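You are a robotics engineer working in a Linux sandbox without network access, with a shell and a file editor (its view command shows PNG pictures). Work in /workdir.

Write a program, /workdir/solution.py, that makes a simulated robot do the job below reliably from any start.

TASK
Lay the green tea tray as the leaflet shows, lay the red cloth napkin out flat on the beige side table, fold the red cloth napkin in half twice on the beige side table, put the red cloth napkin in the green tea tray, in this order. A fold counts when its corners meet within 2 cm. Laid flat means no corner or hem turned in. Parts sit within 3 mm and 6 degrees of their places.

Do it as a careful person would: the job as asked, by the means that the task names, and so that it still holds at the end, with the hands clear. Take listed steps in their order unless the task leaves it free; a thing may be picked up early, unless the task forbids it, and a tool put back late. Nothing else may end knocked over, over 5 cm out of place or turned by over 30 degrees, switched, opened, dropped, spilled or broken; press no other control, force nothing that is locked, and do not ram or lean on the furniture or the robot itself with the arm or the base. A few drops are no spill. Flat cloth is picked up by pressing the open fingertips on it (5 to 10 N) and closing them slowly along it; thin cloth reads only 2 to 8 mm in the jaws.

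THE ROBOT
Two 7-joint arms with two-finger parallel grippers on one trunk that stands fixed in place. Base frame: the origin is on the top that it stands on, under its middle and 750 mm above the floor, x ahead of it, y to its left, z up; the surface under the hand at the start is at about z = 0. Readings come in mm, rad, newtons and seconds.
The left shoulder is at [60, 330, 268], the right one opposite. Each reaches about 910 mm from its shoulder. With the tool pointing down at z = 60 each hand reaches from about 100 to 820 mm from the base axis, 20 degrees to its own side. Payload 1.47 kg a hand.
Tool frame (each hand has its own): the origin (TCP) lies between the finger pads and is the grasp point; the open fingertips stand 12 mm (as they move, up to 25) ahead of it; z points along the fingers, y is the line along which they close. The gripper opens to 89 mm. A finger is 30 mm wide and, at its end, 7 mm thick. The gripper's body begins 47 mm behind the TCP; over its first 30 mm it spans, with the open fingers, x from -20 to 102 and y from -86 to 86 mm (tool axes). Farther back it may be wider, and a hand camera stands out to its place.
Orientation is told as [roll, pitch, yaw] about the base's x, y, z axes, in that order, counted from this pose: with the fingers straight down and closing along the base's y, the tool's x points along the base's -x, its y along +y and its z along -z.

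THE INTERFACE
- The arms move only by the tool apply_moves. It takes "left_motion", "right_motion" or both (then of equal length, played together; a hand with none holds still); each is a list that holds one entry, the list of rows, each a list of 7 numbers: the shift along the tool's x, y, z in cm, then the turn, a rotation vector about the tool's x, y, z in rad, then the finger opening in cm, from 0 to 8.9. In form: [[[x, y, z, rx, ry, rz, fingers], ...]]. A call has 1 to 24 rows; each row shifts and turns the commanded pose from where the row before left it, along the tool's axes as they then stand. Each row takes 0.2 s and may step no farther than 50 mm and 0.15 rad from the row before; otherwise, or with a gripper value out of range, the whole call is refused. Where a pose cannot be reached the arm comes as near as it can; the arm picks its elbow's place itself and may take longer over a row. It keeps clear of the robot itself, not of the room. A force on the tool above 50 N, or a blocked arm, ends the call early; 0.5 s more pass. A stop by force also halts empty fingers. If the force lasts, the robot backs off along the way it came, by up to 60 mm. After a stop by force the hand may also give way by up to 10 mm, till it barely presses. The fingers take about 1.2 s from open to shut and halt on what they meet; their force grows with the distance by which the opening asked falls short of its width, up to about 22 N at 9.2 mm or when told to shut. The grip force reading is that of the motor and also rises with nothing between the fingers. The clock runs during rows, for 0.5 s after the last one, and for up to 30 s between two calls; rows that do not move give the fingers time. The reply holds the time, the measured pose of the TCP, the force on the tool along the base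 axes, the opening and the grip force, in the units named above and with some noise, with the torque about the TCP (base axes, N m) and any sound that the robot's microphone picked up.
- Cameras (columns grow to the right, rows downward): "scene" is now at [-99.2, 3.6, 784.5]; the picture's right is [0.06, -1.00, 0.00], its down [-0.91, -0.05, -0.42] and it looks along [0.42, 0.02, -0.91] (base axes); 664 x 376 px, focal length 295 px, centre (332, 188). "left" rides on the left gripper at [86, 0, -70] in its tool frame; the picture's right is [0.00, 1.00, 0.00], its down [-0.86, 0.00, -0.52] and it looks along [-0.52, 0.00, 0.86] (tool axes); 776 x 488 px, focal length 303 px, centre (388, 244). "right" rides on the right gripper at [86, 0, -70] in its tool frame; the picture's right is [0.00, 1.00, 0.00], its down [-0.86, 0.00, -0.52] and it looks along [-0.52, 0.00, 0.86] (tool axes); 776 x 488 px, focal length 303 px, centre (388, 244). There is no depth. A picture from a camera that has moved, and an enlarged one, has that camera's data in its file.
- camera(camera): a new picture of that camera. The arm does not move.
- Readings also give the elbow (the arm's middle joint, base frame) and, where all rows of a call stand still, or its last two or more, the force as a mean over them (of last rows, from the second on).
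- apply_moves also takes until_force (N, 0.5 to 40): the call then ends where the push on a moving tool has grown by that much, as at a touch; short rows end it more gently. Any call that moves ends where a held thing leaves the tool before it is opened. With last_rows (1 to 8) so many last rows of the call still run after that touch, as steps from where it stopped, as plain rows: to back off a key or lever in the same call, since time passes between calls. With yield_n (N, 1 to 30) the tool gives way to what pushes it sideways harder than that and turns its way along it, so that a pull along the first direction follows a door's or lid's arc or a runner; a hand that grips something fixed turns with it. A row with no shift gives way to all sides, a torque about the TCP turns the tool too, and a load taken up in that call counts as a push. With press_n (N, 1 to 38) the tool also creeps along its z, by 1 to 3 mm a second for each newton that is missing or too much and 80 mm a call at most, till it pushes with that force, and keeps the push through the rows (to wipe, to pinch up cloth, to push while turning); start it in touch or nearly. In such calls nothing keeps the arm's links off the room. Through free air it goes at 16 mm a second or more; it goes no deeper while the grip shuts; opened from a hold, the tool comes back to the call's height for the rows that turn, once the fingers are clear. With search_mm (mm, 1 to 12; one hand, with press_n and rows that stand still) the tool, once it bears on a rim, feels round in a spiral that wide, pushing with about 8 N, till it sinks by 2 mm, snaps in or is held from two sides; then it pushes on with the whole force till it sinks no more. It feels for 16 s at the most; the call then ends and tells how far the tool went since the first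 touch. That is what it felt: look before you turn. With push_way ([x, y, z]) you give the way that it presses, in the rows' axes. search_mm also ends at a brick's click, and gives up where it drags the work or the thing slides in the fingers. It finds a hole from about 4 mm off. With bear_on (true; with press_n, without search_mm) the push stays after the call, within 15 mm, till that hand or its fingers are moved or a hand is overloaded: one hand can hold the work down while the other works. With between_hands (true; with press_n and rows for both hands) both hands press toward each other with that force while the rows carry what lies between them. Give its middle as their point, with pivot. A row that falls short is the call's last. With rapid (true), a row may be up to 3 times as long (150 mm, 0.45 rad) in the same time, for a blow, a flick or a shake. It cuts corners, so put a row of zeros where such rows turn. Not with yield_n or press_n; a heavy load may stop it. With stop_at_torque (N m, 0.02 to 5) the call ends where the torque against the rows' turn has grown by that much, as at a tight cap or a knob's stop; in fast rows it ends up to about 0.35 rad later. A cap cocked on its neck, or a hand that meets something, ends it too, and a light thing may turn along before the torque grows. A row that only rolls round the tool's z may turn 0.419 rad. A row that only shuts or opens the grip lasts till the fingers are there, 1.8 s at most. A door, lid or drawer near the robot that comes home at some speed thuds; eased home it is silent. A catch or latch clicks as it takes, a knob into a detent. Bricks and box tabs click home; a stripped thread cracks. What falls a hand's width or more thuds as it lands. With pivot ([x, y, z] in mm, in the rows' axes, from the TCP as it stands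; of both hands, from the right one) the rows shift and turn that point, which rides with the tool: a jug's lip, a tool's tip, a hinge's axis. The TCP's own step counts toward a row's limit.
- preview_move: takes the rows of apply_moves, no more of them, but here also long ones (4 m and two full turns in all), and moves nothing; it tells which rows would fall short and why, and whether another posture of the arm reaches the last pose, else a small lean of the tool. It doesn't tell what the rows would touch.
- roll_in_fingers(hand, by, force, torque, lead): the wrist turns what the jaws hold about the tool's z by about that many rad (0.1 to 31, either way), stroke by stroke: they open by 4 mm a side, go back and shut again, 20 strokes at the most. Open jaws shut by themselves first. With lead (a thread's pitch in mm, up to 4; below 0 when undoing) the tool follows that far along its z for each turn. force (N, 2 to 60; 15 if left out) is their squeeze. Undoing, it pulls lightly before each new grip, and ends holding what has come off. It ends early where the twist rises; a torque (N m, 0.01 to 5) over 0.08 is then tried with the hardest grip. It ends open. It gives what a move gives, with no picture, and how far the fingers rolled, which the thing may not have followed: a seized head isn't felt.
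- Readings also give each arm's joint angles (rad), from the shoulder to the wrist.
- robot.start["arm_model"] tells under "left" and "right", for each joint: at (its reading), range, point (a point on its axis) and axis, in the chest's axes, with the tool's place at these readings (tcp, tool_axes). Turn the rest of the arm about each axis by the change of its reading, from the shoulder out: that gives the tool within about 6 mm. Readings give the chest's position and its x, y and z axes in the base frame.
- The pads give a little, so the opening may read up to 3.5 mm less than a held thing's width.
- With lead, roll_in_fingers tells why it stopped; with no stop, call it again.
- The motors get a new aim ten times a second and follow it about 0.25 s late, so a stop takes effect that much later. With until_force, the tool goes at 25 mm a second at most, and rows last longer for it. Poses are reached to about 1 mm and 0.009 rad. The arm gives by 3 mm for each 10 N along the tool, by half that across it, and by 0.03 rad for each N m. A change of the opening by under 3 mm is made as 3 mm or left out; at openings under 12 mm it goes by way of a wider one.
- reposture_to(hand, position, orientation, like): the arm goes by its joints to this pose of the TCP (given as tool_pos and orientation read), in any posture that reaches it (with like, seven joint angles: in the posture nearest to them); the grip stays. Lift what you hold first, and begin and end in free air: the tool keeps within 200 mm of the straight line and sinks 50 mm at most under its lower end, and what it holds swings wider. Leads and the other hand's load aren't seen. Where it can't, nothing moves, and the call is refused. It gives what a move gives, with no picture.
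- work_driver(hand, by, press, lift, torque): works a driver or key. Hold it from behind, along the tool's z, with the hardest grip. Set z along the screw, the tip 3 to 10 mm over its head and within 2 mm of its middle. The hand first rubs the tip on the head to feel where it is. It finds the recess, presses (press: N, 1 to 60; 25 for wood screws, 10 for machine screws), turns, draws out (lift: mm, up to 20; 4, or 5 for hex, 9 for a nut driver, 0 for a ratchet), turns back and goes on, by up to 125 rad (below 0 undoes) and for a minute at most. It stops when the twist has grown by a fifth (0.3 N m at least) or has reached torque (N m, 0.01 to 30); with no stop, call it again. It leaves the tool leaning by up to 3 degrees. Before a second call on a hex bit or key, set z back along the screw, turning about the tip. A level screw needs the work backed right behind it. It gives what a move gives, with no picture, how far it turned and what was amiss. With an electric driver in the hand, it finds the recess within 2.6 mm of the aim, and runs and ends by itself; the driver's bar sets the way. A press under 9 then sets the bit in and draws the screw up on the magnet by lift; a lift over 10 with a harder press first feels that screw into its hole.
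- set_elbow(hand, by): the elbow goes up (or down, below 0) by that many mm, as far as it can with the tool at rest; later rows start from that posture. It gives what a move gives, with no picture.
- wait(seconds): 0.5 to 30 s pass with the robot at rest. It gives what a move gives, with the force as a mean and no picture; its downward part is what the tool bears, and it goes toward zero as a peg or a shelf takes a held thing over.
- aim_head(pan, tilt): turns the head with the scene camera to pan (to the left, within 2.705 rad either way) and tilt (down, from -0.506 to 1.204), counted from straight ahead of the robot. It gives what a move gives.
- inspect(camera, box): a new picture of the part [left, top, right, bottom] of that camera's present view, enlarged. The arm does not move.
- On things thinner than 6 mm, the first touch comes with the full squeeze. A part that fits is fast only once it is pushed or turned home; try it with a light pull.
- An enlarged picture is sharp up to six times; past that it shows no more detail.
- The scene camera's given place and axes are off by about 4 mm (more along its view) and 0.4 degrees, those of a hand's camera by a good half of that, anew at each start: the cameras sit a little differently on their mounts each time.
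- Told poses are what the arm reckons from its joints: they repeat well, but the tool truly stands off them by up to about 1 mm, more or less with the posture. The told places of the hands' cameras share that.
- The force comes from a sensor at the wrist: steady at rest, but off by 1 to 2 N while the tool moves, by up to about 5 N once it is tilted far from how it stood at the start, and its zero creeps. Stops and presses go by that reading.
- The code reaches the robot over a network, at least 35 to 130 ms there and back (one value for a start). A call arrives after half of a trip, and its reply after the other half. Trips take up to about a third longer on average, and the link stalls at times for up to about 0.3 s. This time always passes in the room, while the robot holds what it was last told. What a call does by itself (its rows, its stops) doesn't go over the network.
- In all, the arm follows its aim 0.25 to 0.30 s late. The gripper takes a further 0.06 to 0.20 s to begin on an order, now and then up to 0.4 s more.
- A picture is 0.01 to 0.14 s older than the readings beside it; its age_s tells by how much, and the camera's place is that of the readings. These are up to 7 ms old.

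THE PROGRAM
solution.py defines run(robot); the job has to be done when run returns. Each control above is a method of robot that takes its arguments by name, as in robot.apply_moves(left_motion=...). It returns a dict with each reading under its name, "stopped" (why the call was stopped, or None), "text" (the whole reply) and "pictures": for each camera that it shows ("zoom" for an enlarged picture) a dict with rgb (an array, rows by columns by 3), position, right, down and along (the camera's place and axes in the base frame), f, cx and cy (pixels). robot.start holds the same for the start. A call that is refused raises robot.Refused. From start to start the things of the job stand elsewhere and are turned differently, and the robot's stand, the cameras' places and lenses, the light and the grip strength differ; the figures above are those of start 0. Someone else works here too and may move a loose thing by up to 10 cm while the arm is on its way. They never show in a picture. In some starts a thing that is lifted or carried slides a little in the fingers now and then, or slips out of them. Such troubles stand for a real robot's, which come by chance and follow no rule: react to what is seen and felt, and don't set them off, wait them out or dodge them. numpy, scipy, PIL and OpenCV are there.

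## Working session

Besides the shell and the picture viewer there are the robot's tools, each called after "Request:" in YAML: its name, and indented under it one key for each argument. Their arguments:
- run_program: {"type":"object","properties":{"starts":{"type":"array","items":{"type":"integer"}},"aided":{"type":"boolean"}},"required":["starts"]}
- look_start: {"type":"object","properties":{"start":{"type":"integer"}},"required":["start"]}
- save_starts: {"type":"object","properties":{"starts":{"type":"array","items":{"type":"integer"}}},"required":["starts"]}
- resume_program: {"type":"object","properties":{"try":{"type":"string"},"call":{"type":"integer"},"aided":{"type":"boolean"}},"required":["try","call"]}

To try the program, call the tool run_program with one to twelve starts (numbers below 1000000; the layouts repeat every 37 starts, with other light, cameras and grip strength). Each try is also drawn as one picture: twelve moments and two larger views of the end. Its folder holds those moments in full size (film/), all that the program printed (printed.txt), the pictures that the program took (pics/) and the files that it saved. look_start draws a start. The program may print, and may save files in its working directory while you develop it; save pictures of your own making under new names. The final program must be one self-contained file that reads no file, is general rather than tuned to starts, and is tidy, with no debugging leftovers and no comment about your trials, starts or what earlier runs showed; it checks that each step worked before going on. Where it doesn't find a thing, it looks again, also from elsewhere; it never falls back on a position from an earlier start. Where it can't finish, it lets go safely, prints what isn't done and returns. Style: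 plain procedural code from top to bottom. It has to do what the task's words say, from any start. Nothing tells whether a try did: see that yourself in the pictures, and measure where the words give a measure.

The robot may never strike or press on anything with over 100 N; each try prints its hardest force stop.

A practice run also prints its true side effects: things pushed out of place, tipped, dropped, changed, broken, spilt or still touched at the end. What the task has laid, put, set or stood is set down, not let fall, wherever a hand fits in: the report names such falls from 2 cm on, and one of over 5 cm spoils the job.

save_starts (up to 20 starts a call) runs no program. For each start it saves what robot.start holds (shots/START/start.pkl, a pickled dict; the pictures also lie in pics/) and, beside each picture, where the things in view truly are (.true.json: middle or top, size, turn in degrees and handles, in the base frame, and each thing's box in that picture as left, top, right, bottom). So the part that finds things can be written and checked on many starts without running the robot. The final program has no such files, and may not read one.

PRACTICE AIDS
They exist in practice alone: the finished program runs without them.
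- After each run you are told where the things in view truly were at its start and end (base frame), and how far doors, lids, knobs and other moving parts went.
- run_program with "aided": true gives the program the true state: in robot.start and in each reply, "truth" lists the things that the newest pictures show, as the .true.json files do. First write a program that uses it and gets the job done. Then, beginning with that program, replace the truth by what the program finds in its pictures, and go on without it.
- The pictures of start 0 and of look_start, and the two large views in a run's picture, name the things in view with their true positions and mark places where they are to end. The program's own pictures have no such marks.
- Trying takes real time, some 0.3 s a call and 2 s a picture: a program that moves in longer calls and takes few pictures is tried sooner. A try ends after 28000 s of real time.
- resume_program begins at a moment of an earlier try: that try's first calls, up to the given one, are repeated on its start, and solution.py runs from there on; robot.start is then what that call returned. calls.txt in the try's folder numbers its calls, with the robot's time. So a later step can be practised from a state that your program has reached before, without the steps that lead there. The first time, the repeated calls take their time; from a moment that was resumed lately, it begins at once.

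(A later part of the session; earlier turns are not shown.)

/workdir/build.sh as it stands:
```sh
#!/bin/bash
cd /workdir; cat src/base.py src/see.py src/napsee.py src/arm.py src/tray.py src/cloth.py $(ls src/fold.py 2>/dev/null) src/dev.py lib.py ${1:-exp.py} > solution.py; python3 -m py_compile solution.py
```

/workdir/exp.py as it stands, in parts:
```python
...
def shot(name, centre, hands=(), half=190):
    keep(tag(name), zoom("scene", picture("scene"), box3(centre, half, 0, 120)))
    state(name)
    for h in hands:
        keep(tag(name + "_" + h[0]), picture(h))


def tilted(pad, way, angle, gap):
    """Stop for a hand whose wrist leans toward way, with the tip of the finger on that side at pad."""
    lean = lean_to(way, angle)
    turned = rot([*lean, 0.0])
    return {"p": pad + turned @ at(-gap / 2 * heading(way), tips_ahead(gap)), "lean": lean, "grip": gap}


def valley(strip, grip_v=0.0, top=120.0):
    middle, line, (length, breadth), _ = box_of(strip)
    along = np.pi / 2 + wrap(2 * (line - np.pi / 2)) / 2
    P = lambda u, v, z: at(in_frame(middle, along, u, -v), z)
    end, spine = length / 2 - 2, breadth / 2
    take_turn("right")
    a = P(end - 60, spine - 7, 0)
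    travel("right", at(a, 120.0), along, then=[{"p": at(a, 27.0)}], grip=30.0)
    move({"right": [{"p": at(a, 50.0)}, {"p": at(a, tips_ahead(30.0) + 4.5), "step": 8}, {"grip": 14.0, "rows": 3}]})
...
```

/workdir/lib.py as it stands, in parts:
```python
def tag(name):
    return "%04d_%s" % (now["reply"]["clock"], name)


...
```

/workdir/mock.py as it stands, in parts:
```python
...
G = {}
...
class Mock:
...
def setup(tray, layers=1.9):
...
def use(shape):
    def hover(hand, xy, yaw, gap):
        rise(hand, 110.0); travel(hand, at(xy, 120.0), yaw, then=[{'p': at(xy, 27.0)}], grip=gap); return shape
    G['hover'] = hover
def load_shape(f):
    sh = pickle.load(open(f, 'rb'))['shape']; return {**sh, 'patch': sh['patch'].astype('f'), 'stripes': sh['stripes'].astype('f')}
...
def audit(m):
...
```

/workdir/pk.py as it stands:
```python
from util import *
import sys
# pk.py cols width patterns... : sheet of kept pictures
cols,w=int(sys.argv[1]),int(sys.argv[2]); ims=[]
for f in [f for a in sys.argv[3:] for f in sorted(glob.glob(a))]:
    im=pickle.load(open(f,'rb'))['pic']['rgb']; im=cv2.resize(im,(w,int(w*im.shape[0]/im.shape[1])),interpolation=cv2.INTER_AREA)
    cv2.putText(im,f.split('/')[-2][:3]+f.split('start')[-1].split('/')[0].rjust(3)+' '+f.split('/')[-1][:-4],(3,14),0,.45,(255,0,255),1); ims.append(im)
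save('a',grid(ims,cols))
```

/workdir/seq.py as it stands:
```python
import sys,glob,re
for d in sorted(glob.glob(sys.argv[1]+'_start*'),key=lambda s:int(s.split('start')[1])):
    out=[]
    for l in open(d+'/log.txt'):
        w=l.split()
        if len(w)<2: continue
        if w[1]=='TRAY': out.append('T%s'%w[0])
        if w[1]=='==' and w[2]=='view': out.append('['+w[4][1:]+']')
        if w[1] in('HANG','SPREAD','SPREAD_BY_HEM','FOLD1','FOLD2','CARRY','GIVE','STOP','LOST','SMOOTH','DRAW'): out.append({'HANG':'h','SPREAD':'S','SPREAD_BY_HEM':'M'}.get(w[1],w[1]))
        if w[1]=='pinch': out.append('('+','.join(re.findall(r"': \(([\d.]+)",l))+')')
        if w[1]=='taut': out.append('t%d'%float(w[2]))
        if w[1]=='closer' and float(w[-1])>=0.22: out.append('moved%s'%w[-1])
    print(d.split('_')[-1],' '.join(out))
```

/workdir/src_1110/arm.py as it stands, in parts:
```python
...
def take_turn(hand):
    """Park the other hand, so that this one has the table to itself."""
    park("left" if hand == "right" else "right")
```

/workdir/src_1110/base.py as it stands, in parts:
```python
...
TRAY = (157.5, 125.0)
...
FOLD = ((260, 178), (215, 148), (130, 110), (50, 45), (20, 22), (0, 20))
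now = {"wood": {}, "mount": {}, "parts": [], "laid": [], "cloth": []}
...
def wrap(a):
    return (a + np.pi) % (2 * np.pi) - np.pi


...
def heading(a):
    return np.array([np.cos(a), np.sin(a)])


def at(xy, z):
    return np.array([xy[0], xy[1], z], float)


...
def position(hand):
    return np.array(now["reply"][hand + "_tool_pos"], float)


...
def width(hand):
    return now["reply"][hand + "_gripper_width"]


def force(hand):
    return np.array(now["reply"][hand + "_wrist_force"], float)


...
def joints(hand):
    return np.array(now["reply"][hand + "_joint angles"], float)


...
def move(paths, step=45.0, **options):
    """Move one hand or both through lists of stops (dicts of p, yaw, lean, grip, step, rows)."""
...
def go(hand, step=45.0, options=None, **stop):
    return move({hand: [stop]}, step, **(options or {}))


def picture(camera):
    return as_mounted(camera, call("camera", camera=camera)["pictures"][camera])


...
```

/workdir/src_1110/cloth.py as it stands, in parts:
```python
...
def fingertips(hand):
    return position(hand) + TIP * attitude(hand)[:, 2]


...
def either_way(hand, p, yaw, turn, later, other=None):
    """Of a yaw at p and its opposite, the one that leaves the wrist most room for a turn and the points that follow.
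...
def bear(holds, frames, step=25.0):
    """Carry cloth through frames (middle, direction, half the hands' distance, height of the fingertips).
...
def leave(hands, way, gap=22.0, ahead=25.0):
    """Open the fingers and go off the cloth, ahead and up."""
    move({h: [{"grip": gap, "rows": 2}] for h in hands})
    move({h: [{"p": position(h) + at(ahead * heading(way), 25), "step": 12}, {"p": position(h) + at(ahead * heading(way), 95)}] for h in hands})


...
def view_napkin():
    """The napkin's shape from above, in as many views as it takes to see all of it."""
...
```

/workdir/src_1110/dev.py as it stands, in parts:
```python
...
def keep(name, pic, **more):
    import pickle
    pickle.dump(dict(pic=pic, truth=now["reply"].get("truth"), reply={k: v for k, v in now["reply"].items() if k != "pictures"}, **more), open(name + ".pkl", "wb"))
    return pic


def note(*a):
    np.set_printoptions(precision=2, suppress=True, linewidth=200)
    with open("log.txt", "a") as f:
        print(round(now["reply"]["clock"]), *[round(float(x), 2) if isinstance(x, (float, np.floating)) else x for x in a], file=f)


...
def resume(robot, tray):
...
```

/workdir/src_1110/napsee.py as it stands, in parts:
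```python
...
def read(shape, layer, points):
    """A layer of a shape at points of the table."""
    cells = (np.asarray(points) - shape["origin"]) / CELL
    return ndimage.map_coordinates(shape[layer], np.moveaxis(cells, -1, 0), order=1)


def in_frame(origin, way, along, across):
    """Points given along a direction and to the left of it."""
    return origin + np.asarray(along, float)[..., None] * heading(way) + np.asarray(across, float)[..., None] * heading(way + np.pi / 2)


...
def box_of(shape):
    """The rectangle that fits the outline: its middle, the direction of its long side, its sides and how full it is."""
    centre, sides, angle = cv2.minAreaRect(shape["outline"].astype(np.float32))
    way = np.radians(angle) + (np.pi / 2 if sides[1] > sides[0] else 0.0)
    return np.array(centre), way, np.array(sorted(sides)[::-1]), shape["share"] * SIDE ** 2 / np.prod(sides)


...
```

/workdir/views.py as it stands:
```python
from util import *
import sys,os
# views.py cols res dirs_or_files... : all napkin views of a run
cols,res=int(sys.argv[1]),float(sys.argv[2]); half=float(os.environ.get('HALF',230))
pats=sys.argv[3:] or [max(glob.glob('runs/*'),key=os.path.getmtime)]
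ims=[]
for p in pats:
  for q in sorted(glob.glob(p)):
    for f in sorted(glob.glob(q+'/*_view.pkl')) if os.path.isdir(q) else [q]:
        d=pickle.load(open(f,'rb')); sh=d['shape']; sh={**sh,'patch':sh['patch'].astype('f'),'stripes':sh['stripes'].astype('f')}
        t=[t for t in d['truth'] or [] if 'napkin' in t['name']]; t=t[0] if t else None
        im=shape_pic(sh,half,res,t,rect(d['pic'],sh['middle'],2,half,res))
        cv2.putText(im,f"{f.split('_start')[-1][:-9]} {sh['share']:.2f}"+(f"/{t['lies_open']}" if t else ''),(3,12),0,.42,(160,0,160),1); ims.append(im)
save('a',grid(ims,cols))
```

```bash
cd /workdir && cat runs/072_start1/log.txt runs/073_start14/log.txt | cut -c1-200; python3 pk.py 4 450 'runs/072_start1/*_[usfa]*[a-z0-9][a-z0-9].pkl' 'runs/072_start1/*d_l.pkl' 'runs/073_start14/*_[usfa]*[a-z0-9][a-z0-9].pkl' 'runs/073_start14/*5_l.pkl'; cp v/a.png v/b.png;  HALF=120 python3 views.py 2 0.4 runs/072_start1/086*view.pkl runs/073_start14/066*view.pkl
```

```text
815   == view open 0.5 top 17.0 [[334, -156, 1], [340, 157, 9], [344, 165, 1], [341, -152, 1]] sides [313, 12, 317, 8] diag [321, 309]
815   saw 0.48 [319.5 151.5] 0.99 0 [([482, 169], 85, 1.0), ([482, -152], 93, 1.0), ([332, -152], 96, 1.0), ([334, 158], 118, 0.9)]
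818 elbow right 14.92 19.32 [ 329.5 -469.9  320.6] [-0.35 -0.6  -0.09  2.31 -0.05  1.43 -1.12] [ 0.07 -0.66 -0.39  2.31 -0.24  1.47 -0.92]
829 A 2.0 27.8
837   == under open 0.46 top 78.0 [[338, -150, 1], [341, 163, 6], [346, 171, 1], [346, -146, 1]] sides [313, 10, 317, 8] diag [321, 309]
839   == slid open 0.46 top 45.0 [[338, -150, 1], [337, 150, 22], [346, 163, 22], [346, -146, 1]] sides [300, 15, 309, 8] diag [313, 296]
844 B 2.4 27.8
850   == free open 0.48 top 31.0 [[339, -150, 1], [335, 147, 21], [346, 162, 27], [346, -146, 1]] sides [297, 19, 309, 8] diag [313, 293]
853   == arc1 open 0.38 top 114.0 [[339, -150, 1], [335, 72, 103], [353, 94, 112], [346, -146, 1]] sides [244, 29, 264, 8] diag [268, 240]
855   == arc2 open 0.3 top 142.0 [[339, -150, 1], [337, -8, 122], [346, 10, 142], [346, -146, 1]] sides [186, 28, 210, 8] diag [213, 183]
857   == arc3 open 0.28 top 102.0 [[339, -150, 1], [341, -73, 79], [344, -71, 99], [346, -146, 1]] sides [109, 20, 123, 8] diag [125, 106]
859   == arc5 open 0.26 top 35.0 [[339, -152, 1], [342, -138, 3], [343, -138, 35], [347, -148, 1]] sides [14, 32, 35, 8] diag [36, 11]
868   == view open 0.26 top 15.0 [[340, -152, 1], [332, -139, 1], [337, -142, 5], [347, -148, 1]] sides [15, 7, 12, 8] diag [11, 17]
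868   saw 0.25 [162. 159.] 0.96 0 [([491, -142], 100, 0.4), ([487, 8], 102, 1.0), ([330, 4], 111, 1.0), ([338, -148], 116, 0.8)]
610   == view open 0.51 top 17.0 [[338, -140, 1], [334, -143, 1], [333, 171, 1], [341, 173, 1]] sides [5, 314, 8, 313] diag [311, 316]
610   saw 0.48 [321.08 153.83] 0.97 0 [([480, -142], 90, 1.0), ([485, 181], 92, 1.0), ([332, -138], 97, 1.0), ([331, 175], 101, 1.0)]
614 elbow right 14.97 19.37 [ 331.2 -470.5  320.4] [-0.31 -0.6  -0.13  2.31 -0.07  1.43 -1.06] [ 0.12 -0.67 -0.43  2.3  -0.26  1.47 -0.85]
626 A 2.0 27.8
631 elbow left 6.74 20.45 [429.7 241.4  80.3] [-0.28  0.1   0.17  2.5   0.97  0.94 -0.88] [-0.    0.11 -0.11  2.49  0.99  0.96 -0.89]
635   == under open 0.47 top 74.0 [[342, -132, 1], [338, -134, 1], [340, 180, 1], [347, 181, 1]] sides [4, 314, 7, 313] diag [312, 315]
638   == slid open 0.47 top 42.0 [[342, -132, 1], [338, -134, 1], [334, 170, 25], [336, 169, 19]] sides [4, 304, 6, 301] diag [303, 303]
643 B 2.0 27.3
650   == free open 0.49 top 33.0 [[342, -132, 1], [338, -134, 1], [334, 164, 31], [337, 165, 26]] sides [4, 299, 5, 298] diag [297, 300]
654   == arc1 open 0.39 top 112.0 [[342, -132, 1], [338, -134, 1], [333, 84, 111], [336, 90, 110]] sides [4, 244, 6, 247] diag [242, 249]
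655   == arc2 open 0.31 top 137.0 [[342, -132, 1], [338, -134, 1], [331, 18, 135], [334, 22, 137]] sides [4, 202, 5, 205] diag [201, 206]
657   == arc3 open 0.28 top 102.0 [[342, -132, 1], [338, -135, 1], [331, -47, 98], [334, -43, 102]] sides [5, 131, 6, 134] diag [129, 136]
659   == arc5 open 0.26 top 33.0 [[342, -135, 1], [338, -138, 1], [329, -120, 29], [332, -117, 33]] sides [5, 34, 5, 38] diag [34, 38]
667   == view open 0.27 top 25.0 [[342, -135, 1], [338, -138, 2], [332, -129, 3], [332, -127, 5]] sides [5, 10, 2, 13] diag [11, 12]
667   saw 0.24 [159. 156.] 0.98 0 [([486, -132], 86, 0.9), ([328, 19], 99, 1.0), ([486, 23], 104, 1.0), ([335, -131], 114, 1.0)]
```

View /workdir/v/b.png

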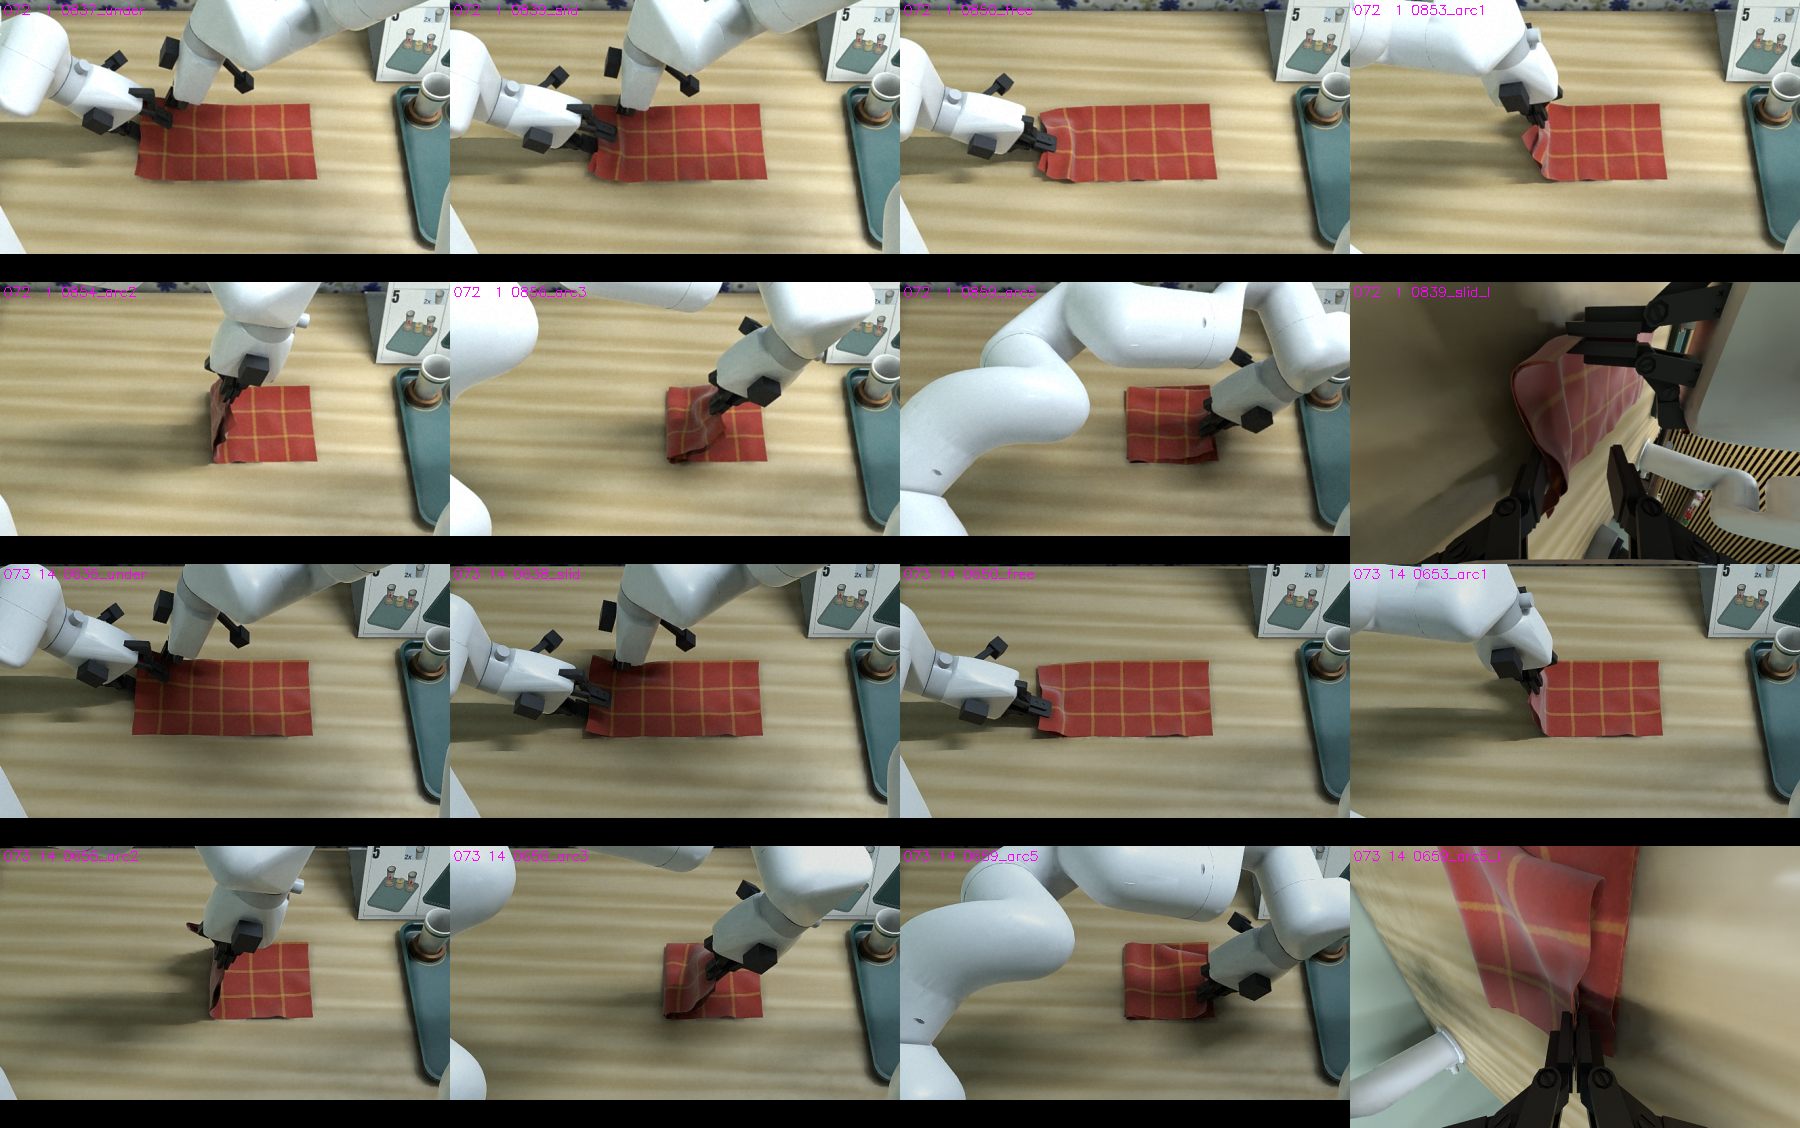

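View /workdir/v/a.png

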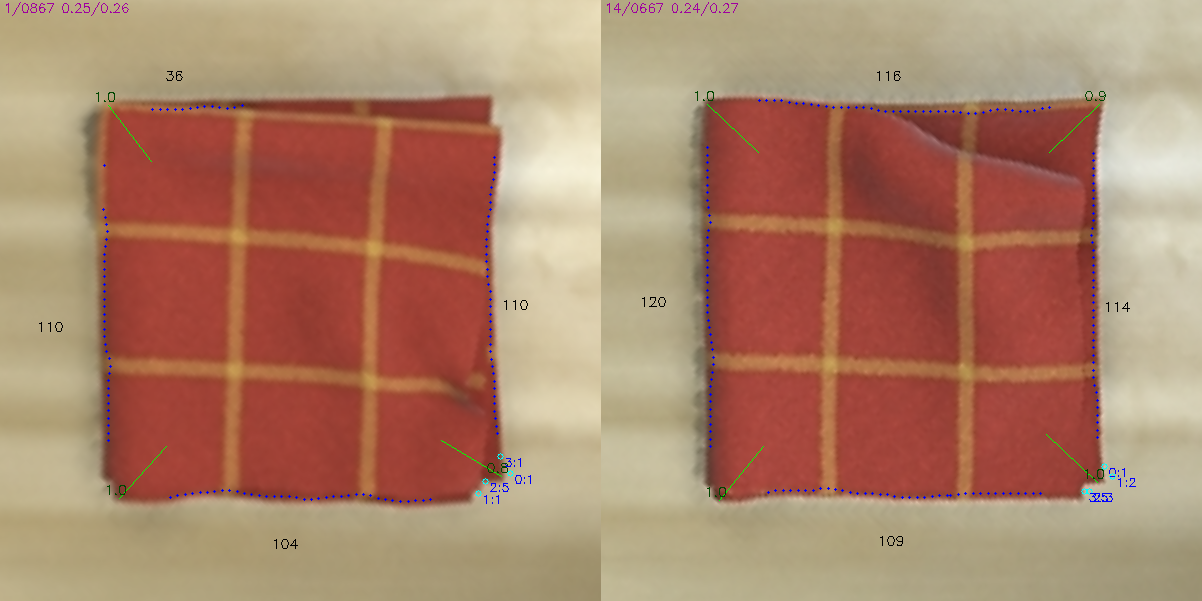

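```bash
cd /workdir
cp exp.py exp_valley.py; tail -2 runs/072_start1/calls.txt; tail -2 runs/073_start14/calls.txt
python3 - <<'E'
s=open('/workdir/exp_valley.py').read()
s=s[:s.index('def valley')]+'''
def side_of(shape, way):
    middle, line, _, _ = box_of(shape)
    way = way + wrap(4 * (line - way)) / 4
    covered = read(shape, "patch", in_frame(middle, way, np.arange(0.0, 130.0, 0.5)[:, None], [-15, 0, 15]))
    return middle + 0.5 * covered.mean(1).sum() * heading(way), way


def carry_in(shape, way, inset=21.0):
    front, way = side_of(shape, way)
    take_turn("right")
    into = now["row"][2] - np.pi / 2
    final = in_frame(now["row"][:2], into, 72.0, -150.0)
    yaw = either_way("right", front, way - np.pi / 2, into - way, [final])
    hover("right", front, yaw, 38.0)
    inner = front - inset * heading(way)
    pin = lambda z, gap: tilted(at(inner, z), way + np.pi, -0.14, gap)
    move({"right": [pin(28.0, 38.0)]})
    move({"right": [pin(0.0, 38.0)]}, 3.0, until_force=2.5)
    note("touch", position("right") - pin(0.0, 38.0)["p"], force("right"))
    keep(tag("touch_r"), picture("right"))
    z = position("right")[2] - pin(0.0, 38.0)["p"][2]
    move({"right": [{"rows": 3}, dict(pin(z, 14.0), rows=8)]}, press_n=4.0)
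    z = position("right")[2] - pin(0.0, 14.0)["p"][2]
    move({"right": [pin(z, 6.0)]}, press_n=4.0)
    go("right", grip=0.0)
    note("held", width("right"), now["reply"]["right_grip_force"], z)
    shot("held", shape["middle"], ["right"])
    spot = fingertips("right")[:2]
    pivot = spot - 100 * heading(way)
    ways = np.linspace(way, into, 2 + int(abs(into - way) / 0.3))
    frames = [(pivot + 100 * heading(w), w, 0.0, 12.0) for w in ways]
    holds = {"right": (0, yaw - way, 0.0)}
    bear(holds, frames, 14.0)
    shot("turned", pivot)
    entry = in_frame(now["row"][:2], into, -TRAY[1] - 25, -150.0)
    bear(holds, [(entry - 25 * heading(into), into, 0.0, 35.0), (entry, into, 0.0, 42.0), (entry + 60 * heading(into), into, 0.0, 42.0)], 15.0)
    shot("rim", entry)
    bear(holds, [(final - 35 * heading(into), into, 0.0, 24.0), (final, into, 0.0, 12.0)], 15.0)
    shot("in", final)
    leave(["right"], into, 22.0, 5.0)
    now["napkin"] = final - 70 * heading(into)


def run(robot):
    resume(robot, (372, -434))
    now["napkin"] = np.array([410.0, -60.0])
    shape = view_napkin()
    carry_in(shape, 0.0 if now["reply"]["clock"] > 700 else np.pi / 2)
    view_napkin()
'''
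open('/workdir/exp.py','w').write(s)
E
./build.sh exp.py; cat > t27.py <<'E'
exec(open('/workdir/mock.py').read())
G['shot']=lambda n,*a,**k: print(n, position('right').round(),'R',joints('right').round(2),audit(m), m.log.clear() or '')
for way in (0,np.pi/2):
    sh=load_shape(glob.glob('/workdir/runs/072_start1/086*_view.pkl')[-1]); m=setup((372,-434)); use(sh)
    carry_in(sh,way)
E
python3 t27.py
```

```text
561 867.5 s apply_moves
562 867.6 s camera
430 667.1 s apply_moves
431 667.2 s camera
held [475. -68.  47.] R [ 0.39  0.42  0.16  2.03  0.02  0.81 -1.05] arms 243 wall 90 joint 0.70 t 10 
turned [ 372. -168.   36.] R [ 0.59  0.02 -0.11  2.68  0.    0.43  0.48] arms 239 wall 96 joint 0.48 t 17 
rim [ 329. -344.   66.] R [ 0.26 -0.39 -0.38  2.94 -0.26  0.58  0.13] arms 339 wall 96 joint 0.22 t 21 
in [ 329. -506.   36.] R [ 0.18 -0.08 -0.79  2.78 -0.14  0.42 -0.48] arms 509 wall 96 joint 0.22 t 24 
held [409.  -3.  47.] R [ 0.81  0.37 -0.02  2.1  -0.12  0.77 -2.26] arms 115 wall 90 joint 0.63 t 13 
turned [ 409. -206.   36.] R [ 1.1   0.1  -0.74  2.61  0.15  0.45  0.23] arms 171 wall 96 joint 0.58 t 26 
rim [ 329. -344.   66.] R [ 0.67 -0.5  -0.86  2.91 -0.62  0.67  0.39] arms 371 wall 96 joint 0.24 t 30 
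in [ 329. -506.   36.] R [ 0.75 -0.29 -1.44  2.75 -0.61  0.5  -0.14] arms 514 wall 96 joint 0.25 t 33 
```

Request:
resume_program:
  try: "072_start1"
  call: 562
  aided: true

```text
start 1: the program ran to its end; ended at 918 s after 39 calls; force stops 0; side effects: none; picture: runs/074_start1/film.png
truly, at the start (base frame, mm): wooden cup holder middle [440.0, 414.0, 8.0], turned 67.0 degrees; white tea beaker middle [633.0, 362.0, 38.0], turned -83.0 degrees; wooden cup holder middle [496.0, 270.0, 8.0], turned -118.0 degrees; white tea beaker middle [585.0, 268.0, 38.0], turned 5.0 degrees; brass sugar pot middle [442.0, 153.0, 24.0], turned -93.0 degrees; sugar pot lid middle [617.0, 171.0, 15.0], turned 130.0 degrees; red cloth napkin middle [264.0, 314.0, 25.0], its own corners [[317.0, 306.0, 1.0], [294.0, 205.0, 1.0], [325.0, 301.0, 43.0], [232.0, 416.0, 5.0]], 18% lying open; beige side table top [347.0, -104.0, 0.0], turned -90.0 degrees; tea tray top [372.0, -434.0, 4.0], turned -90.0 degrees; green tea tray middle [372.0, -434.0, 10.0], turned -90.0 degrees
truly, at the end (base frame, mm): wooden cup holder middle [480.0, -355.0, 12.0], turned 165.0 degrees; white tea beaker middle [481.0, -356.0, 47.0], turned -14.0 degrees; wooden cup holder middle [480.0, -513.0, 12.0], turned -45.0 degrees; white tea beaker middle [480.0, -515.0, 47.0], turned 89.0 degrees; brass sugar pot middle [480.0, -434.0, 28.0], turned 167.0 degrees; sugar pot lid middle [480.0, -435.0, 60.0], turned 38.0 degrees; red cloth napkin middle [326.0, -440.0, 7.0], its own corners [[246.0, -366.0, 5.0], [255.0, -364.0, 6.0], [254.0, -366.0, 7.0], [252.0, -365.0, 5.0]], 26% lying open; beige side table top [347.0, -104.0, 0.0], turned -90.0 degrees; tea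 tray top [372.0, -434.0, 4.0], turned -90.0 degrees; green tea tray middle [372.0, -434.0, 10.0], turned -90.0 degrees; tea tray leaflet middle [651.0, -487.0, 133.0], turned -90.0 degrees
```

Request:
resume_program:
  try: "073_start14"
  call: 431
  aided: true

```text
start 14: the program ran to its end; ended at 711 s after 33 calls; force stops 0; side effects: none; picture: runs/075_start14/film.png
truly, at the start (base frame, mm): wooden cup holder middle [405.0, 363.0, 8.0], turned -102.0 degrees; white tea beaker middle [501.0, 125.0, 38.0], turned -171.0 degrees; wooden cup holder middle [409.0, 229.0, 8.0], turned -87.0 degrees; white tea beaker middle [570.0, 338.0, 38.0], turned 75.0 degrees; brass sugar pot middle [419.0, 142.0, 24.0], turned -71.0 degrees; sugar pot lid middle [517.0, 433.0, 15.0], turned 24.0 degrees; red cloth napkin middle [309.0, 274.0, 24.0], its own corners [[343.0, 272.0, 1.0], [323.0, 167.0, 1.0], [358.0, 256.0, 26.0], [244.0, 405.0, 20.0]], 20% lying open; beige side table top [347.0, -104.0, 0.0], turned -90.0 degrees; tea tray top [372.0, -434.0, 4.0], turned -90.0 degrees
truly, at the end (base frame, mm): wooden cup holder middle [480.0, -356.0, 12.0], turned -35.0 degrees; white tea beaker middle [480.0, -514.0, 47.0], turned -66.0 degrees; wooden cup holder middle [481.0, -514.0, 12.0], turned 0.0 degrees; white tea beaker middle [481.0, -356.0, 47.0], turned 146.0 degrees; brass sugar pot middle [480.0, -434.0, 28.0], turned -163.0 degrees; sugar pot lid middle [480.0, -434.0, 60.0], turned -98.0 degrees; red cloth napkin middle [408.0, -58.0, 4.0], its own corners [[342.0, -136.0, 1.0], [338.0, -139.0, 2.0], [332.0, -131.0, 3.0], [333.0, -127.0, 5.0]], 26% lying open; beige side table top [347.0, -104.0, 0.0],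 turned -90.0 degrees; tea tray top [372.0, -434.0, 4.0], turned -90.0 degrees; green tea tray middle [372.0, -434.0, 10.0], turned -90.0 degrees; tea tray leaflet middle [646.0, -446.0, 133.0], turned -90.0 degrees
```

```bash
cd /workdir && cat runs/074_start1/log.txt runs/075_start14/log.txt | cut -c1-200; python3 pk.py 4 450 'runs/074_start1/*_[thri]*.pkl' 'runs/074_start1/09*view.pkl' 'runs/075_start14/*_[th][oe]*.pkl'
```

```text
869   == view open 0.26 top 15.0 [[340, -152, 1], [332, -139, 1], [337, -142, 5], [347, -148, 1]] sides [15, 7, 12, 8] diag [11, 17]
869   saw 0.25 [160.6  158.11] 0.97 0 [([488, 10], 101, 1.0), ([491, -140], 103, 0.5), ([330, 5], 108, 1.0), ([338, -148], 116, 0.8)]
869 elbow left 8.96 22.09 [410.3 -59.  410.1] [ 0.5   0.01  0.34  1.56 -0.01  1.36  0.  ] [ 0.36  0.01  0.48  1.56 -0.01  1.37  0.  ]
886 touch [ 0.05 -0.66  5.6 ] [-0.2 -0.8  0.6]
895 held 3.6 3.4 2.14
895   == held open 0.25 top 22.0 [[338, -153, 1], [330, -139, 1], [336, -142, 5], [345, -148, 1]] sides [16, 7, 11, 8] diag [11, 17]
903   == turned open 0.25 top 29.0 [[272, -49, 1], [284, -39, 1], [283, -45, 3], [277, -56, 1]] sides [15, 6, 12, 8] diag [11, 18]
908   == rim open 0.24 top 57.0 [[246, -216, 1], [260, -208, 1], [257, -214, 2], [251, -222, 1]] sides [16, 6, 10, 7] diag [11, 16]
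912   == in open 0.24 top 30.0 [[246, -366, 5], [255, -364, 6], [254, -366, 7], [252, -365, 5]] sides [9, 2, 3, 6] diag [8, 3]
918   == view open 0.26 top 19.0 [[246, -366, 5], [255, -364, 6], [254, -366, 7], [252, -365, 5]] sides [9, 2, 3, 6] diag [8, 3]
918   saw 0.25 [159.33 157.68] 0.97 0 [([405, -517], 104, 1.0), ([405, -361], 104, 1.0), ([248, -366], 105, 1.0), ([257, -521], 108, 0.8)]
668   == view open 0.27 top 25.0 [[342, -135, 1], [338, -138, 2], [332, -129, 3], [332, -127, 5]] sides [5, 10, 2, 13] diag [11, 12]
668   saw 0.24 [159.  157.5] 0.97 0 [([488, -128], 93, 1.0), ([328, 20], 99, 1.0), ([486, 25], 104, 1.0), ([337, -133], 110, 1.0)]
686 touch [-0.7  -0.95  5.5 ] [ 0.3 -0.3  1. ]
691 held 0.8 27.8 3.44
691   == held open 0.25 top 25.0 [[342, -136, 1], [338, -139, 2], [332, -130, 3], [334, -127, 5]] sides [5, 10, 4, 12] diag [11, 13]
693 STOP apply_moves stopped in row 1 (right hand): the held thing left the tool; the commanded pose is now the measured one
693   == turned open 0.26 top 25.0 [[342, -136, 1], [338, -139, 2], [332, -131, 3], [333, -127, 5]] sides [5, 10, 4, 13] diag [11, 13]
701   == rim open 0.26 top 25.0 [[342, -136, 1], [338, -139, 2], [332, -131, 3], [333, -127, 5]] sides [5, 10, 4, 13] diag [11, 13]
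705   == in open 0.26 top 25.0 [[342, -136, 1], [338, -139, 2], [332, -131, 3], [333, -127, 5]] sides [5, 10, 4, 13] diag [11, 13]
711   == view open 0.26 top 25.0 [[342, -136, 1], [338, -139, 2], [332, -131, 3], [333, -127, 5]] sides [5, 10, 4, 13] diag [11, 13]
711   saw 0.24 [158.5  156.52] 0.96 0 [([487, -133], 104, 0.6), ([329, 14], 104, 1.0), ([481, 16], 106, 1.0), ([335, -140], 112, 0.7)]
```

View /workdir/v/a.png

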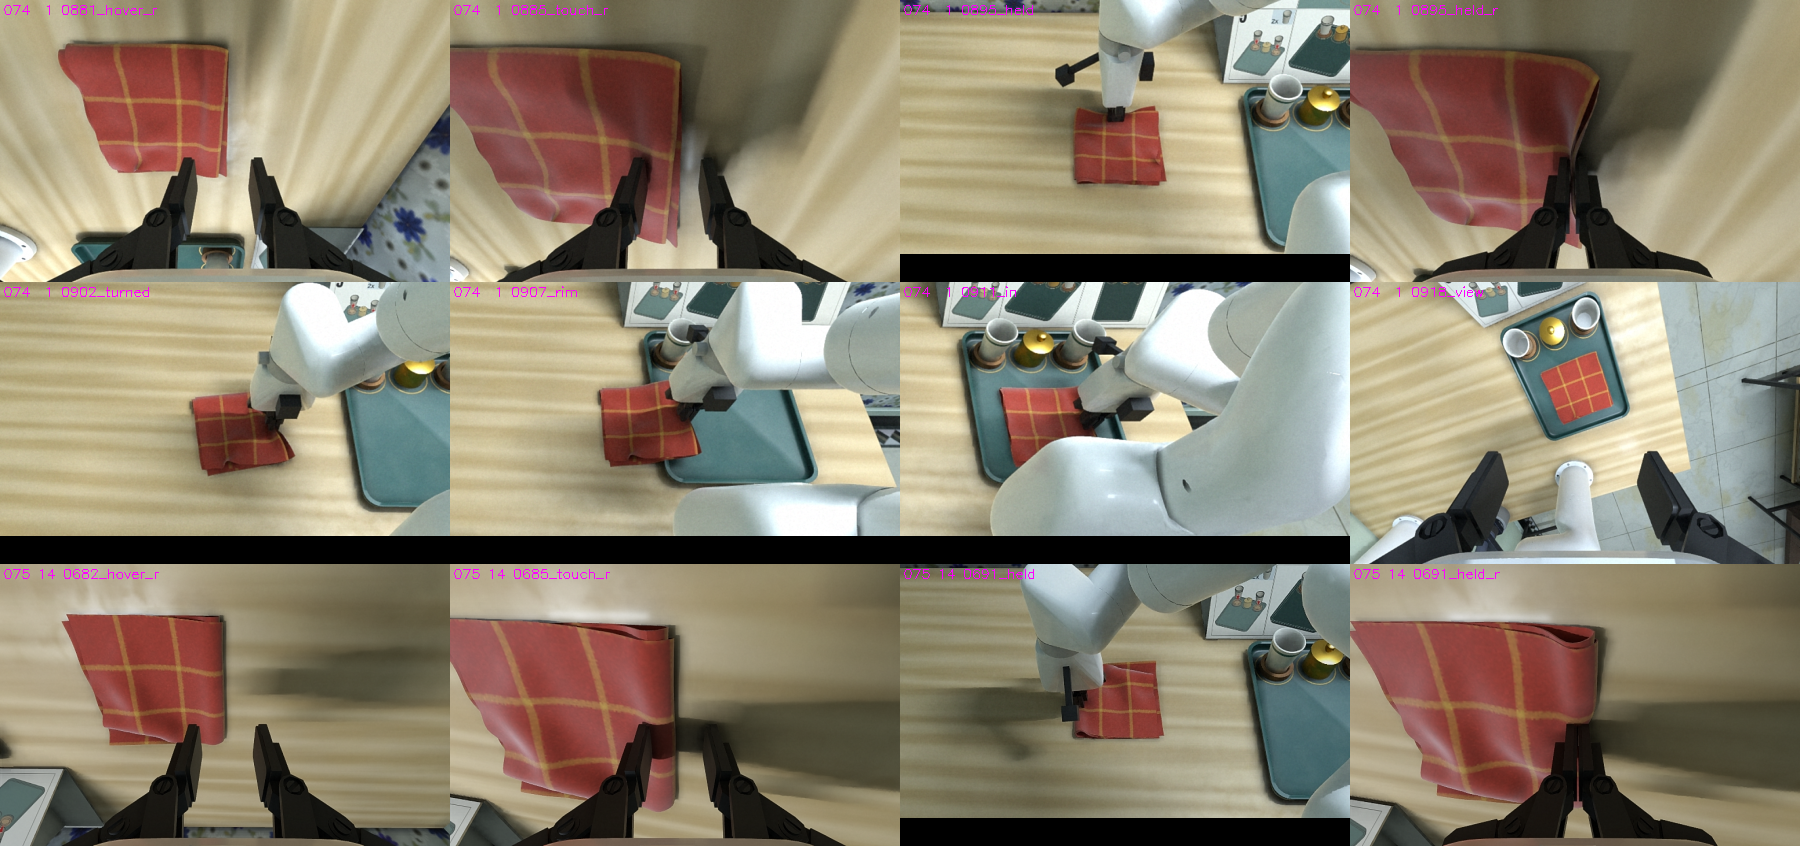

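```bash
cd /workdir && cp exp.py exp_carry.py
for s in 0 1 6 14 4 9 3 10 30; do echo == $s; grep -B2 -A12 "FOLD1" runs/070_start$s/log.txt | grep "view\|saw\|hang1\|pinch\|FOLD" | head -8| cut -c1-210; done; sed -n '/^def balls/,/^def lean_to/p' kin2.py
```

```text
== 0
594   == view open 0.96 top 10.0 [[525, -36, 2], [236, -125, 1], [144, 175, 1], [441, 257, 5]] sides [302, 313, 308, 304] diag [435, 433]
594   saw 0.94 [313.18 311.16] 0.96 0 [([442, 255], 90, 1.0), ([525, -35], 97, 1.0), ([240, -122], 102, 1.0), ([151, 172], 108, 1.0)]
594 FOLD1
615 pinch {'left': (2.2, 20.3, 38.0), 'right': (2.2, 20.6, 38.0)}
622   == hang1 along [20 -2 -4 13] across [  0  -7 304 297] z [39 38 34 38] tips z [178, 179] w [2.2, 2.2]
643   == view open 0.49 top 15.0 [[392, 32, 1], [387, 33, 1], [386, 345, 2], [408, 328, 1]] sides [5, 312, 27, 296] diag [313, 295]
643   saw 0.48 [321. 153.] 0.97 1 [([540, 348], 92, 1.0), ([536, 26], 95, 1.0), ([388, 342], 102, 1.0), ([391, 34], 103, 1.0)]
643 FOLD2
== 1
760   == view open 0.99 top 13.0 [[188, 15, 1], [409, 234, 6], [634, 27, 1], [415, -200, 2]] sides [311, 305, 315, 312] diag [446, 434]
760   saw 0.96 [313.14 311.65] 0.98 0 [([188, 16], 97, 1.0), ([410, -195], 98, 1.0), ([627, 28], 99, 1.0), ([404, 235], 101, 1.0)]
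760 FOLD1
786 pinch {'left': (2.0, 28.3, 38.0), 'right': (2.0, 26.7, 38.0)}
795   == hang1 along [-1 -8  6  2] across [-13 299 304  -7] z [35 42 35 36] tips z [178, 178] w [2.0, 2.0]
814   == view open 0.5 top 17.0 [[334, -156, 1], [340, 157, 9], [344, 165, 1], [341, -152, 1]] sides [313, 12, 317, 8] diag [321, 309]
814   saw 0.48 [319.52 152.45] 0.98 1 [([482, 169], 85, 1.0), ([483, -152], 90, 1.0), ([332, -152], 96, 1.0), ([343, 166], 120, 0.7)]
814 FOLD2
== 6
723   == view open 0.96 top 13.0 [[624, 28, 1], [326, 23, 1], [319, 331, 2], [627, 336, 3]] sides [298, 308, 308, 308] diag [429, 434]
723   saw 0.94 [313.06 310.92] 0.96 0 [([326, 28], 100, 1.0), ([627, 337], 101, 1.0), ([320, 332], 101, 1.0), ([622, 33], 102, 1.0)]
723 FOLD1
760 pinch {'left': (1.6, 27.8, 38.0), 'right': (2.0, 27.9, 38.0)}
767   == hang1 along [  3  -7 -18   7] across [ -8 -12 296 296] z [35 42 38 37] tips z [178, 178] w [1.6, 2.0]
787   == view open 0.49 top 16.0 [[389, 31, 3], [387, 29, 4], [384, 342, 4], [392, 345, 1]] sides [3, 313, 9, 314] diag [311, 316]
787   saw 0.47 [313.79 152.71] 0.97 1 [([530, 33], 96, 1.0), ([386, 31], 100, 1.0), ([385, 344], 106, 1.0), ([528, 343], 108, 1.0)]
787 FOLD2
== 14
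554   == view open 0.95 top 11.0 [[598, -57, 1], [294, -104, 1], [253, 204, 1], [556, 246, 3]] sides [307, 310, 305, 305] diag [432, 437]
554   saw 0.95 [317.09 315.08] 0.94 0 [([554, 252], 95, 1.0), ([595, -54], 96, 1.0), ([252, 208], 97, 1.0), ([292, -99], 101, 1.0)]
554 FOLD1
581 pinch {'left': (2.0, 27.4, 38.0), 'right': (2.0, 28.6, 38.0)}
592   == hang1 along [  8   1 -14   8] across [ -6  -7 303 304] z [34 36 36 39] tips z [179, 178] w [2.0, 2.0]
610   == view open 0.51 top 17.0 [[338, -140, 1], [334, -143, 1], [333, 171, 1], [341, 173, 1]] sides [5, 314, 8, 313] diag [311, 316]
610   saw 0.49 [322.53 154.96] 0.96 1 [([481, -141], 90, 1.0), ([486, 180], 91, 1.0), ([331, -137], 99, 1.0), ([331, 174], 101, 1.0)]
610 FOLD2
== 4
917   == view open 0.96 top 13.0 [[576, 201, 1], [379, -36, 1], [140, 145, 1], [334, 388, 8]] sides [308, 299, 311, 305] diag [439, 426]
917   saw 0.96 [317.21 311.94] 0.96 0 [([332, 392], 97, 1.0), ([575, 203], 102, 1.0), ([141, 145], 106, 0.9), ([379, -32], 109, 0.9)]
917 FOLD1
944 pinch {'left': (2.0, 24.8, 38.0), 'right': (2.0, 24.9, 38.0)}
950   == hang1 along [  3   6   6 -13] across [302  -4  -9 300] z [36 40 37 40] tips z [178, 179] w [2.0, 2.0]
== 9
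== 3
== 10
== 30
def balls(hand, angles, gap=40.0):
    points, pivots, tcp, axes = skeleton(hand, angles)
    wrist = tcp - 262 * axes[:, 2]
    bend = points[5] - 270 * pivots[4] * np.sign((points[5] - points[3]) @ pivots[4])
    limbs = [(points[1], points[3], 55), (points[3], bend, 55), (bend, points[5], 48), (points[5], wrist, 52), (wrist, tcp - 170 * axes[:, 2], 42)]
    rows = [(*p, r) for a, b, r in limbs for p in np.linspace(a, b, int(np.linalg.norm(b - a) / 30) + 2)]
    parts = [(0, y, z, 39) for y in (-26, 0, 26) for z in (-105, -140)] + [(86, 0, -78, 26), (60, 0, -125, 16), (-50, 0, -125, 27)]
    parts += [(0, s * (gap / 2 + y), z, r) for s in (-1, 1) for y, z, r in ((22, -55, 22), (10, -25, 18), (0, 10, 16))]
    return np.array(rows + [(*(tcp + axes @ p[:3]), p[3]) for p in parts])
def lean_to(way, angle): return angle * np.array([-way[1], way[0]])
```

```bash
cd /workdir && python3 seq.py runs/070 | cut -c1-330; tail -22 runs/070_start23/log.txt | cut -c1-220; grep -B4 -A6 STOP runs/070_start30/log.txt | cut -c1-220 | head -50
```

```text
start0 T394 [.19] h [.21] h (1.4) [.4] S (2.2,2.2) t282 [.72] M (2.2,2.2) t209 [.96] FOLD1 (2.2,2.2) [.49] FOLD2 (9.7) (11.9) (2.9) (2.9) [.28] h (1.4) [.32] S (2.5,2.2) t217
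start1 STOP STOP T393 [.18] h [.2] h (0.8) (2.0) [.45] S (2.0,2.0) t324 [.65] M (2.0,2.0) t209 [.85] M (2.0,2.0) t162 [.89] M (2.0,2.0) t209 [.98] M (2.0,2.0) t194 [.99] FOLD1 (2.0,2.0) [.5] FOLD2 (2.8) (12.4) (2.8) [.28] h (0.0) (3.2)
start3 T384 [.2] h (1.9) [.46] S (1.9,2.4) t343 [.61] M (1.9,1.9) t225 [.97] M (1.9,1.9) t193 [.98] M (1.9,2.4) t209 [.97] M (1.9,1.9) t193 [.96] M (1.9,1.9) t210 [.97] M (1.9,2.4) t208 [.98] M (2.4,1.9) t210 GIVE [.41] S (1.9,1.9) t309
start4 T370 [.19] h (2.0) [.4] S (1.6,2.0) t347 [.44] S (2.3,2.0) t228 [.57] S (2.0,1.6) t276 [.84] M (2.0,2.0) t225 [.94] M (2.0,2.3) t210 [.91] M (2.0,2.0) t225 [.98] M (2.0,2.0) t221 [.97] M (2.0,2.3) t208 [.96] FOLD1 (2.0,2.0)
start6 T389 [.2] h moved0.23 [.2] h (0.0) (3.2) [.37] S (1.6,3.2) t368 [.41] S (2.4,2.4) t250 [.27] S (1.6,3.2) t308 [.49] M (2.0,2.0) t225 [.96] FOLD1 (1.6,2.0) [.49] FOLD2 (2.8) (2.8) [.26] h (1.6)
start7 T342 [.21] h [.3] h (1.6) [.42] S (0.0,1.9) (1.9) t379 [.42] M (1.9,1.9) t145 [.46] S (0.0,1.6) (12.2) t318 [.5] S (1.9,1.6) t284 [.92] M (1.9,1.9) t177 [.85] M (1.9,2.6) t193 [.84] M (11.5,2.6) t198 [.81] M (1.9,1.9) t177 [.81] M (10.2,1.9) t197
start9 T379 [.17] h (2.3) [.32] S moved0.22 (1.7,1.7) t287 [.4] M (2.0,0.0) [.42] S (2.0,2.3) t273 [.51] S (1.7,2.3) t280 [.35] S (2.0,2.0) t194 [.56] S (0.0,0.0) (8.4,2.9) t305 [.39] S (2.0,2.0) t285 [.51] M (2.0,2.0) t176 [.84] M (2.0,2.0) t193
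start10 T360 [.24] h (2.1) [.42] S (2.1,2.3) t309 [.61] M (2.1,2.1) t178 [.85] M (2.1,2.1) t196 STOP [.89] M (2.1,2.1) t192 [.85] M (2.1,2.1) t145 [.82] M (2.1,2.1) t190 [.97] M (2.1,2.1) t190 [.98] M (2.1,2.1) t218 [.98] M (2.1,2.1) t193 [.98] M (2.1,2.1) t193
start14 STOP STOP T377 [.2] h (2.5) [.36] S (0.8,2.8) (2.0) t322 [.46] M (2.0,2.0) t209 [.95] FOLD1 (2.0,2.0) [.51] FOLD2 (2.8) (2.5) [.3] h (1.5) [.3] S moved0.27 [.3] S moved0.3 [.3] S moved0.26 [.3] S moved0.28 [.3] S moved0.31 [.3] S moved0.25 [.3] S moved0.25 [.3] S moved0.32 [.3] S moved0.26 [.3] S moved0.26 [.3] S moved0.
start23 STOP LOST STOP LOST T483 [.2] h [.29] h STOP (2.8) [.4] S (2.0,2.0) t334 [.6] M (2.0,2.0) t194 [.93] M
start30 STOP T367 [.18] h (1.6) [.48] S (2.1,2.1) t325 [.58] M (2.8,2.1) t181 [.75] M (2.1,2.1) t160 [.8] M (2.1,2.1) t195 [.94] M (2.1,2.1) t193 [.92] M (2.3,2.3) t209 [.94] M (2.1,2.1) t193 [.95] M (2.1,2.1) t211 [.98] M (2.1,2.1) t197
start36 T380 [.21] h [.27] h (3.2) [.34] S (0.0,2.8) (8.4) t244 [.49] M (2.4,2.0) t182 [.85] M (2.0,2.0) t184 [.84] M (2.0,2.0) t193 [.89] M (2.0,2.0) t210 [.92] M (2.0,2.0) t194 [.92] M (2.0,2.0) t191 [.92] M (2.0,2.0) t195
599 lane [240.   315.15] 2.84 (280.0, 245) free 6.37 lies 23.17
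602 taut 334.57
602   == taut open 0.19 top 258.0 [[526, 248, 17], [477, 31, 180], [481, 215, 125], [547, 379, 237]] sides [275, 192, 209, 256] diag [121, 359]
620   == view open 0.6 top 26.0 [[474, 280, 1], [232, 87, 1], [343, 249, 1], [290, 442, 17]] sides [309, 196, 200, 245] diag [134, 360]
620   saw 0.58 [307.69 280.65] 0.67 0 [([473, 277], 95, 1.0), ([179, 148], 98, 0.2), ([233, 87], 107, 0.9), ([248, 457], 117, 0.5)]
620 SPREAD_BY_HEM 6.42 [(array([435.79, 263.44]), 'corner', np.float32(0.4)), (array([255.97, 120.11]), 'corner', np.float64(0.36))]
620 lane [550.   255.15] -0.15 (347.79999999999995, 308) free 2.9 lies 6.46
622 closer left [-1.5  0. ] 0.06
626 closer right [0.  1.5] 0.09
658 pinch {'left': (2.0, 22.6, 44.0), 'right': (2.0, 23.2, 44.0)}
664 taut 194.0 span 229.95
664   == taut open 0.16 top 324.0 [[236, 413, 278], [209, 195, 281], [154, 163, 56], [190, 407, 65]] sides [219, 233, 246, 217] diag [344, 303]
689   == view open 0.93 top 17.0 [[579, 373, 1], [542, 95, 1], [244, 141, 1], [304, 422, 17]] sides [280, 301, 287, 279] diag [407, 404]
689   saw 0.91 [307.68 305.6 ] 0.96 0 [([542, 94], 97, 1.0), ([248, 139], 99, 1.0), ([581, 383], 109, 0.5), ([301, 434], 117, 0.5)]
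689 SPREAD_BY_HEM 6.24 [(array([288.28, 147.76]), 'corner', np.float32(0.4)), (array([506.82, 113.95]), 'corner', np.float32(0.4))]
689 lane [290.   285.15] 2.48 (281.2, 308) free -5.94 lies -70.37
689 elbow left 13.19 19.99 [413.  275.4 410.3] [-0.1  -0.55  0.17  2.07  0.11  1.42 -0.1 ] [ 0.64 -0.58 -0.32  2.06 -0.22  1.44  0.21]
694 closer left [-3.  3.] 0.06
699 TEXT apply_moves ['right hand out of reach, approached as far as the arm can: row 21 (row 21: the arm would meet the other arm; short by 5.0 mm and 0.017 rad)']
703 TEXT apply_moves ['right hand out of reach, approached as far as the arm can: row 5 (row 5: the arm would meet the other arm; short by 25.0 mm and 0.035 rad)']
706 TEXT apply_moves ['right hand out of reach, approached as far as the arm can: row 4 (row 4: the arm would meet the other arm; short by 25.0 mm and 0.017 rad)']
707 END 24.5
125 sight lid [-0.01 -0.2 ] 0.65 [-0.17 -1.34]
125   true lid [ 479.   -434.74    4.  ] err [-0.    1.26] [45.0, 75.0] tilt 0 vs ring
128   true holder [415.86 207.01   0.  ] err [-2.14 -1.99] [0.0, 15.0] tilt 0 (0.0, np.float64(40.10088834464548))
153   true holder [381.72 -71.06   0.  ] err [-1.28 -0.06] [0.0, 15.0] tilt 0 (0.0, np.float64(100.0))
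155 STOP apply_moves stopped in row 4 (right hand): the force on the tool passed its limit at 50 N (the readings are from after the stop); the commanded pose is now the measured one
156 take failed stopped in row 3 (right hand): the force on the tool changed by as much as was asked; the commanded pose now lies on the row's line, as far along as the tool got 81.7
160 elbow right 19.0 23.55 [381.6 -71.3 139.6] [-0.13 -0.09  0.81  2.39  0.09  0.82 -2.  ] [ 0.71 -0.06 -0.04  2.39 -0.    0.82 -1.92]
163   true holder [381.69 -71.18   0.  ] err [-1.31 -0.18] [0.0, 15.0] tilt 0 (0.0, np.float64(100.0))
179 front [(array([0.17, 0.12]), np.float64(1.0)), (array([0.07, 0.18]), np.float64(0.53)), (array([ 0.07, -0.03]), np.float64(0.28))]
185 set down holder 0.0 [-0.5 -1.   0.5]
190 sight holder [ 0.48 -0.21] 0.88 [-0.68 -1.37]
```

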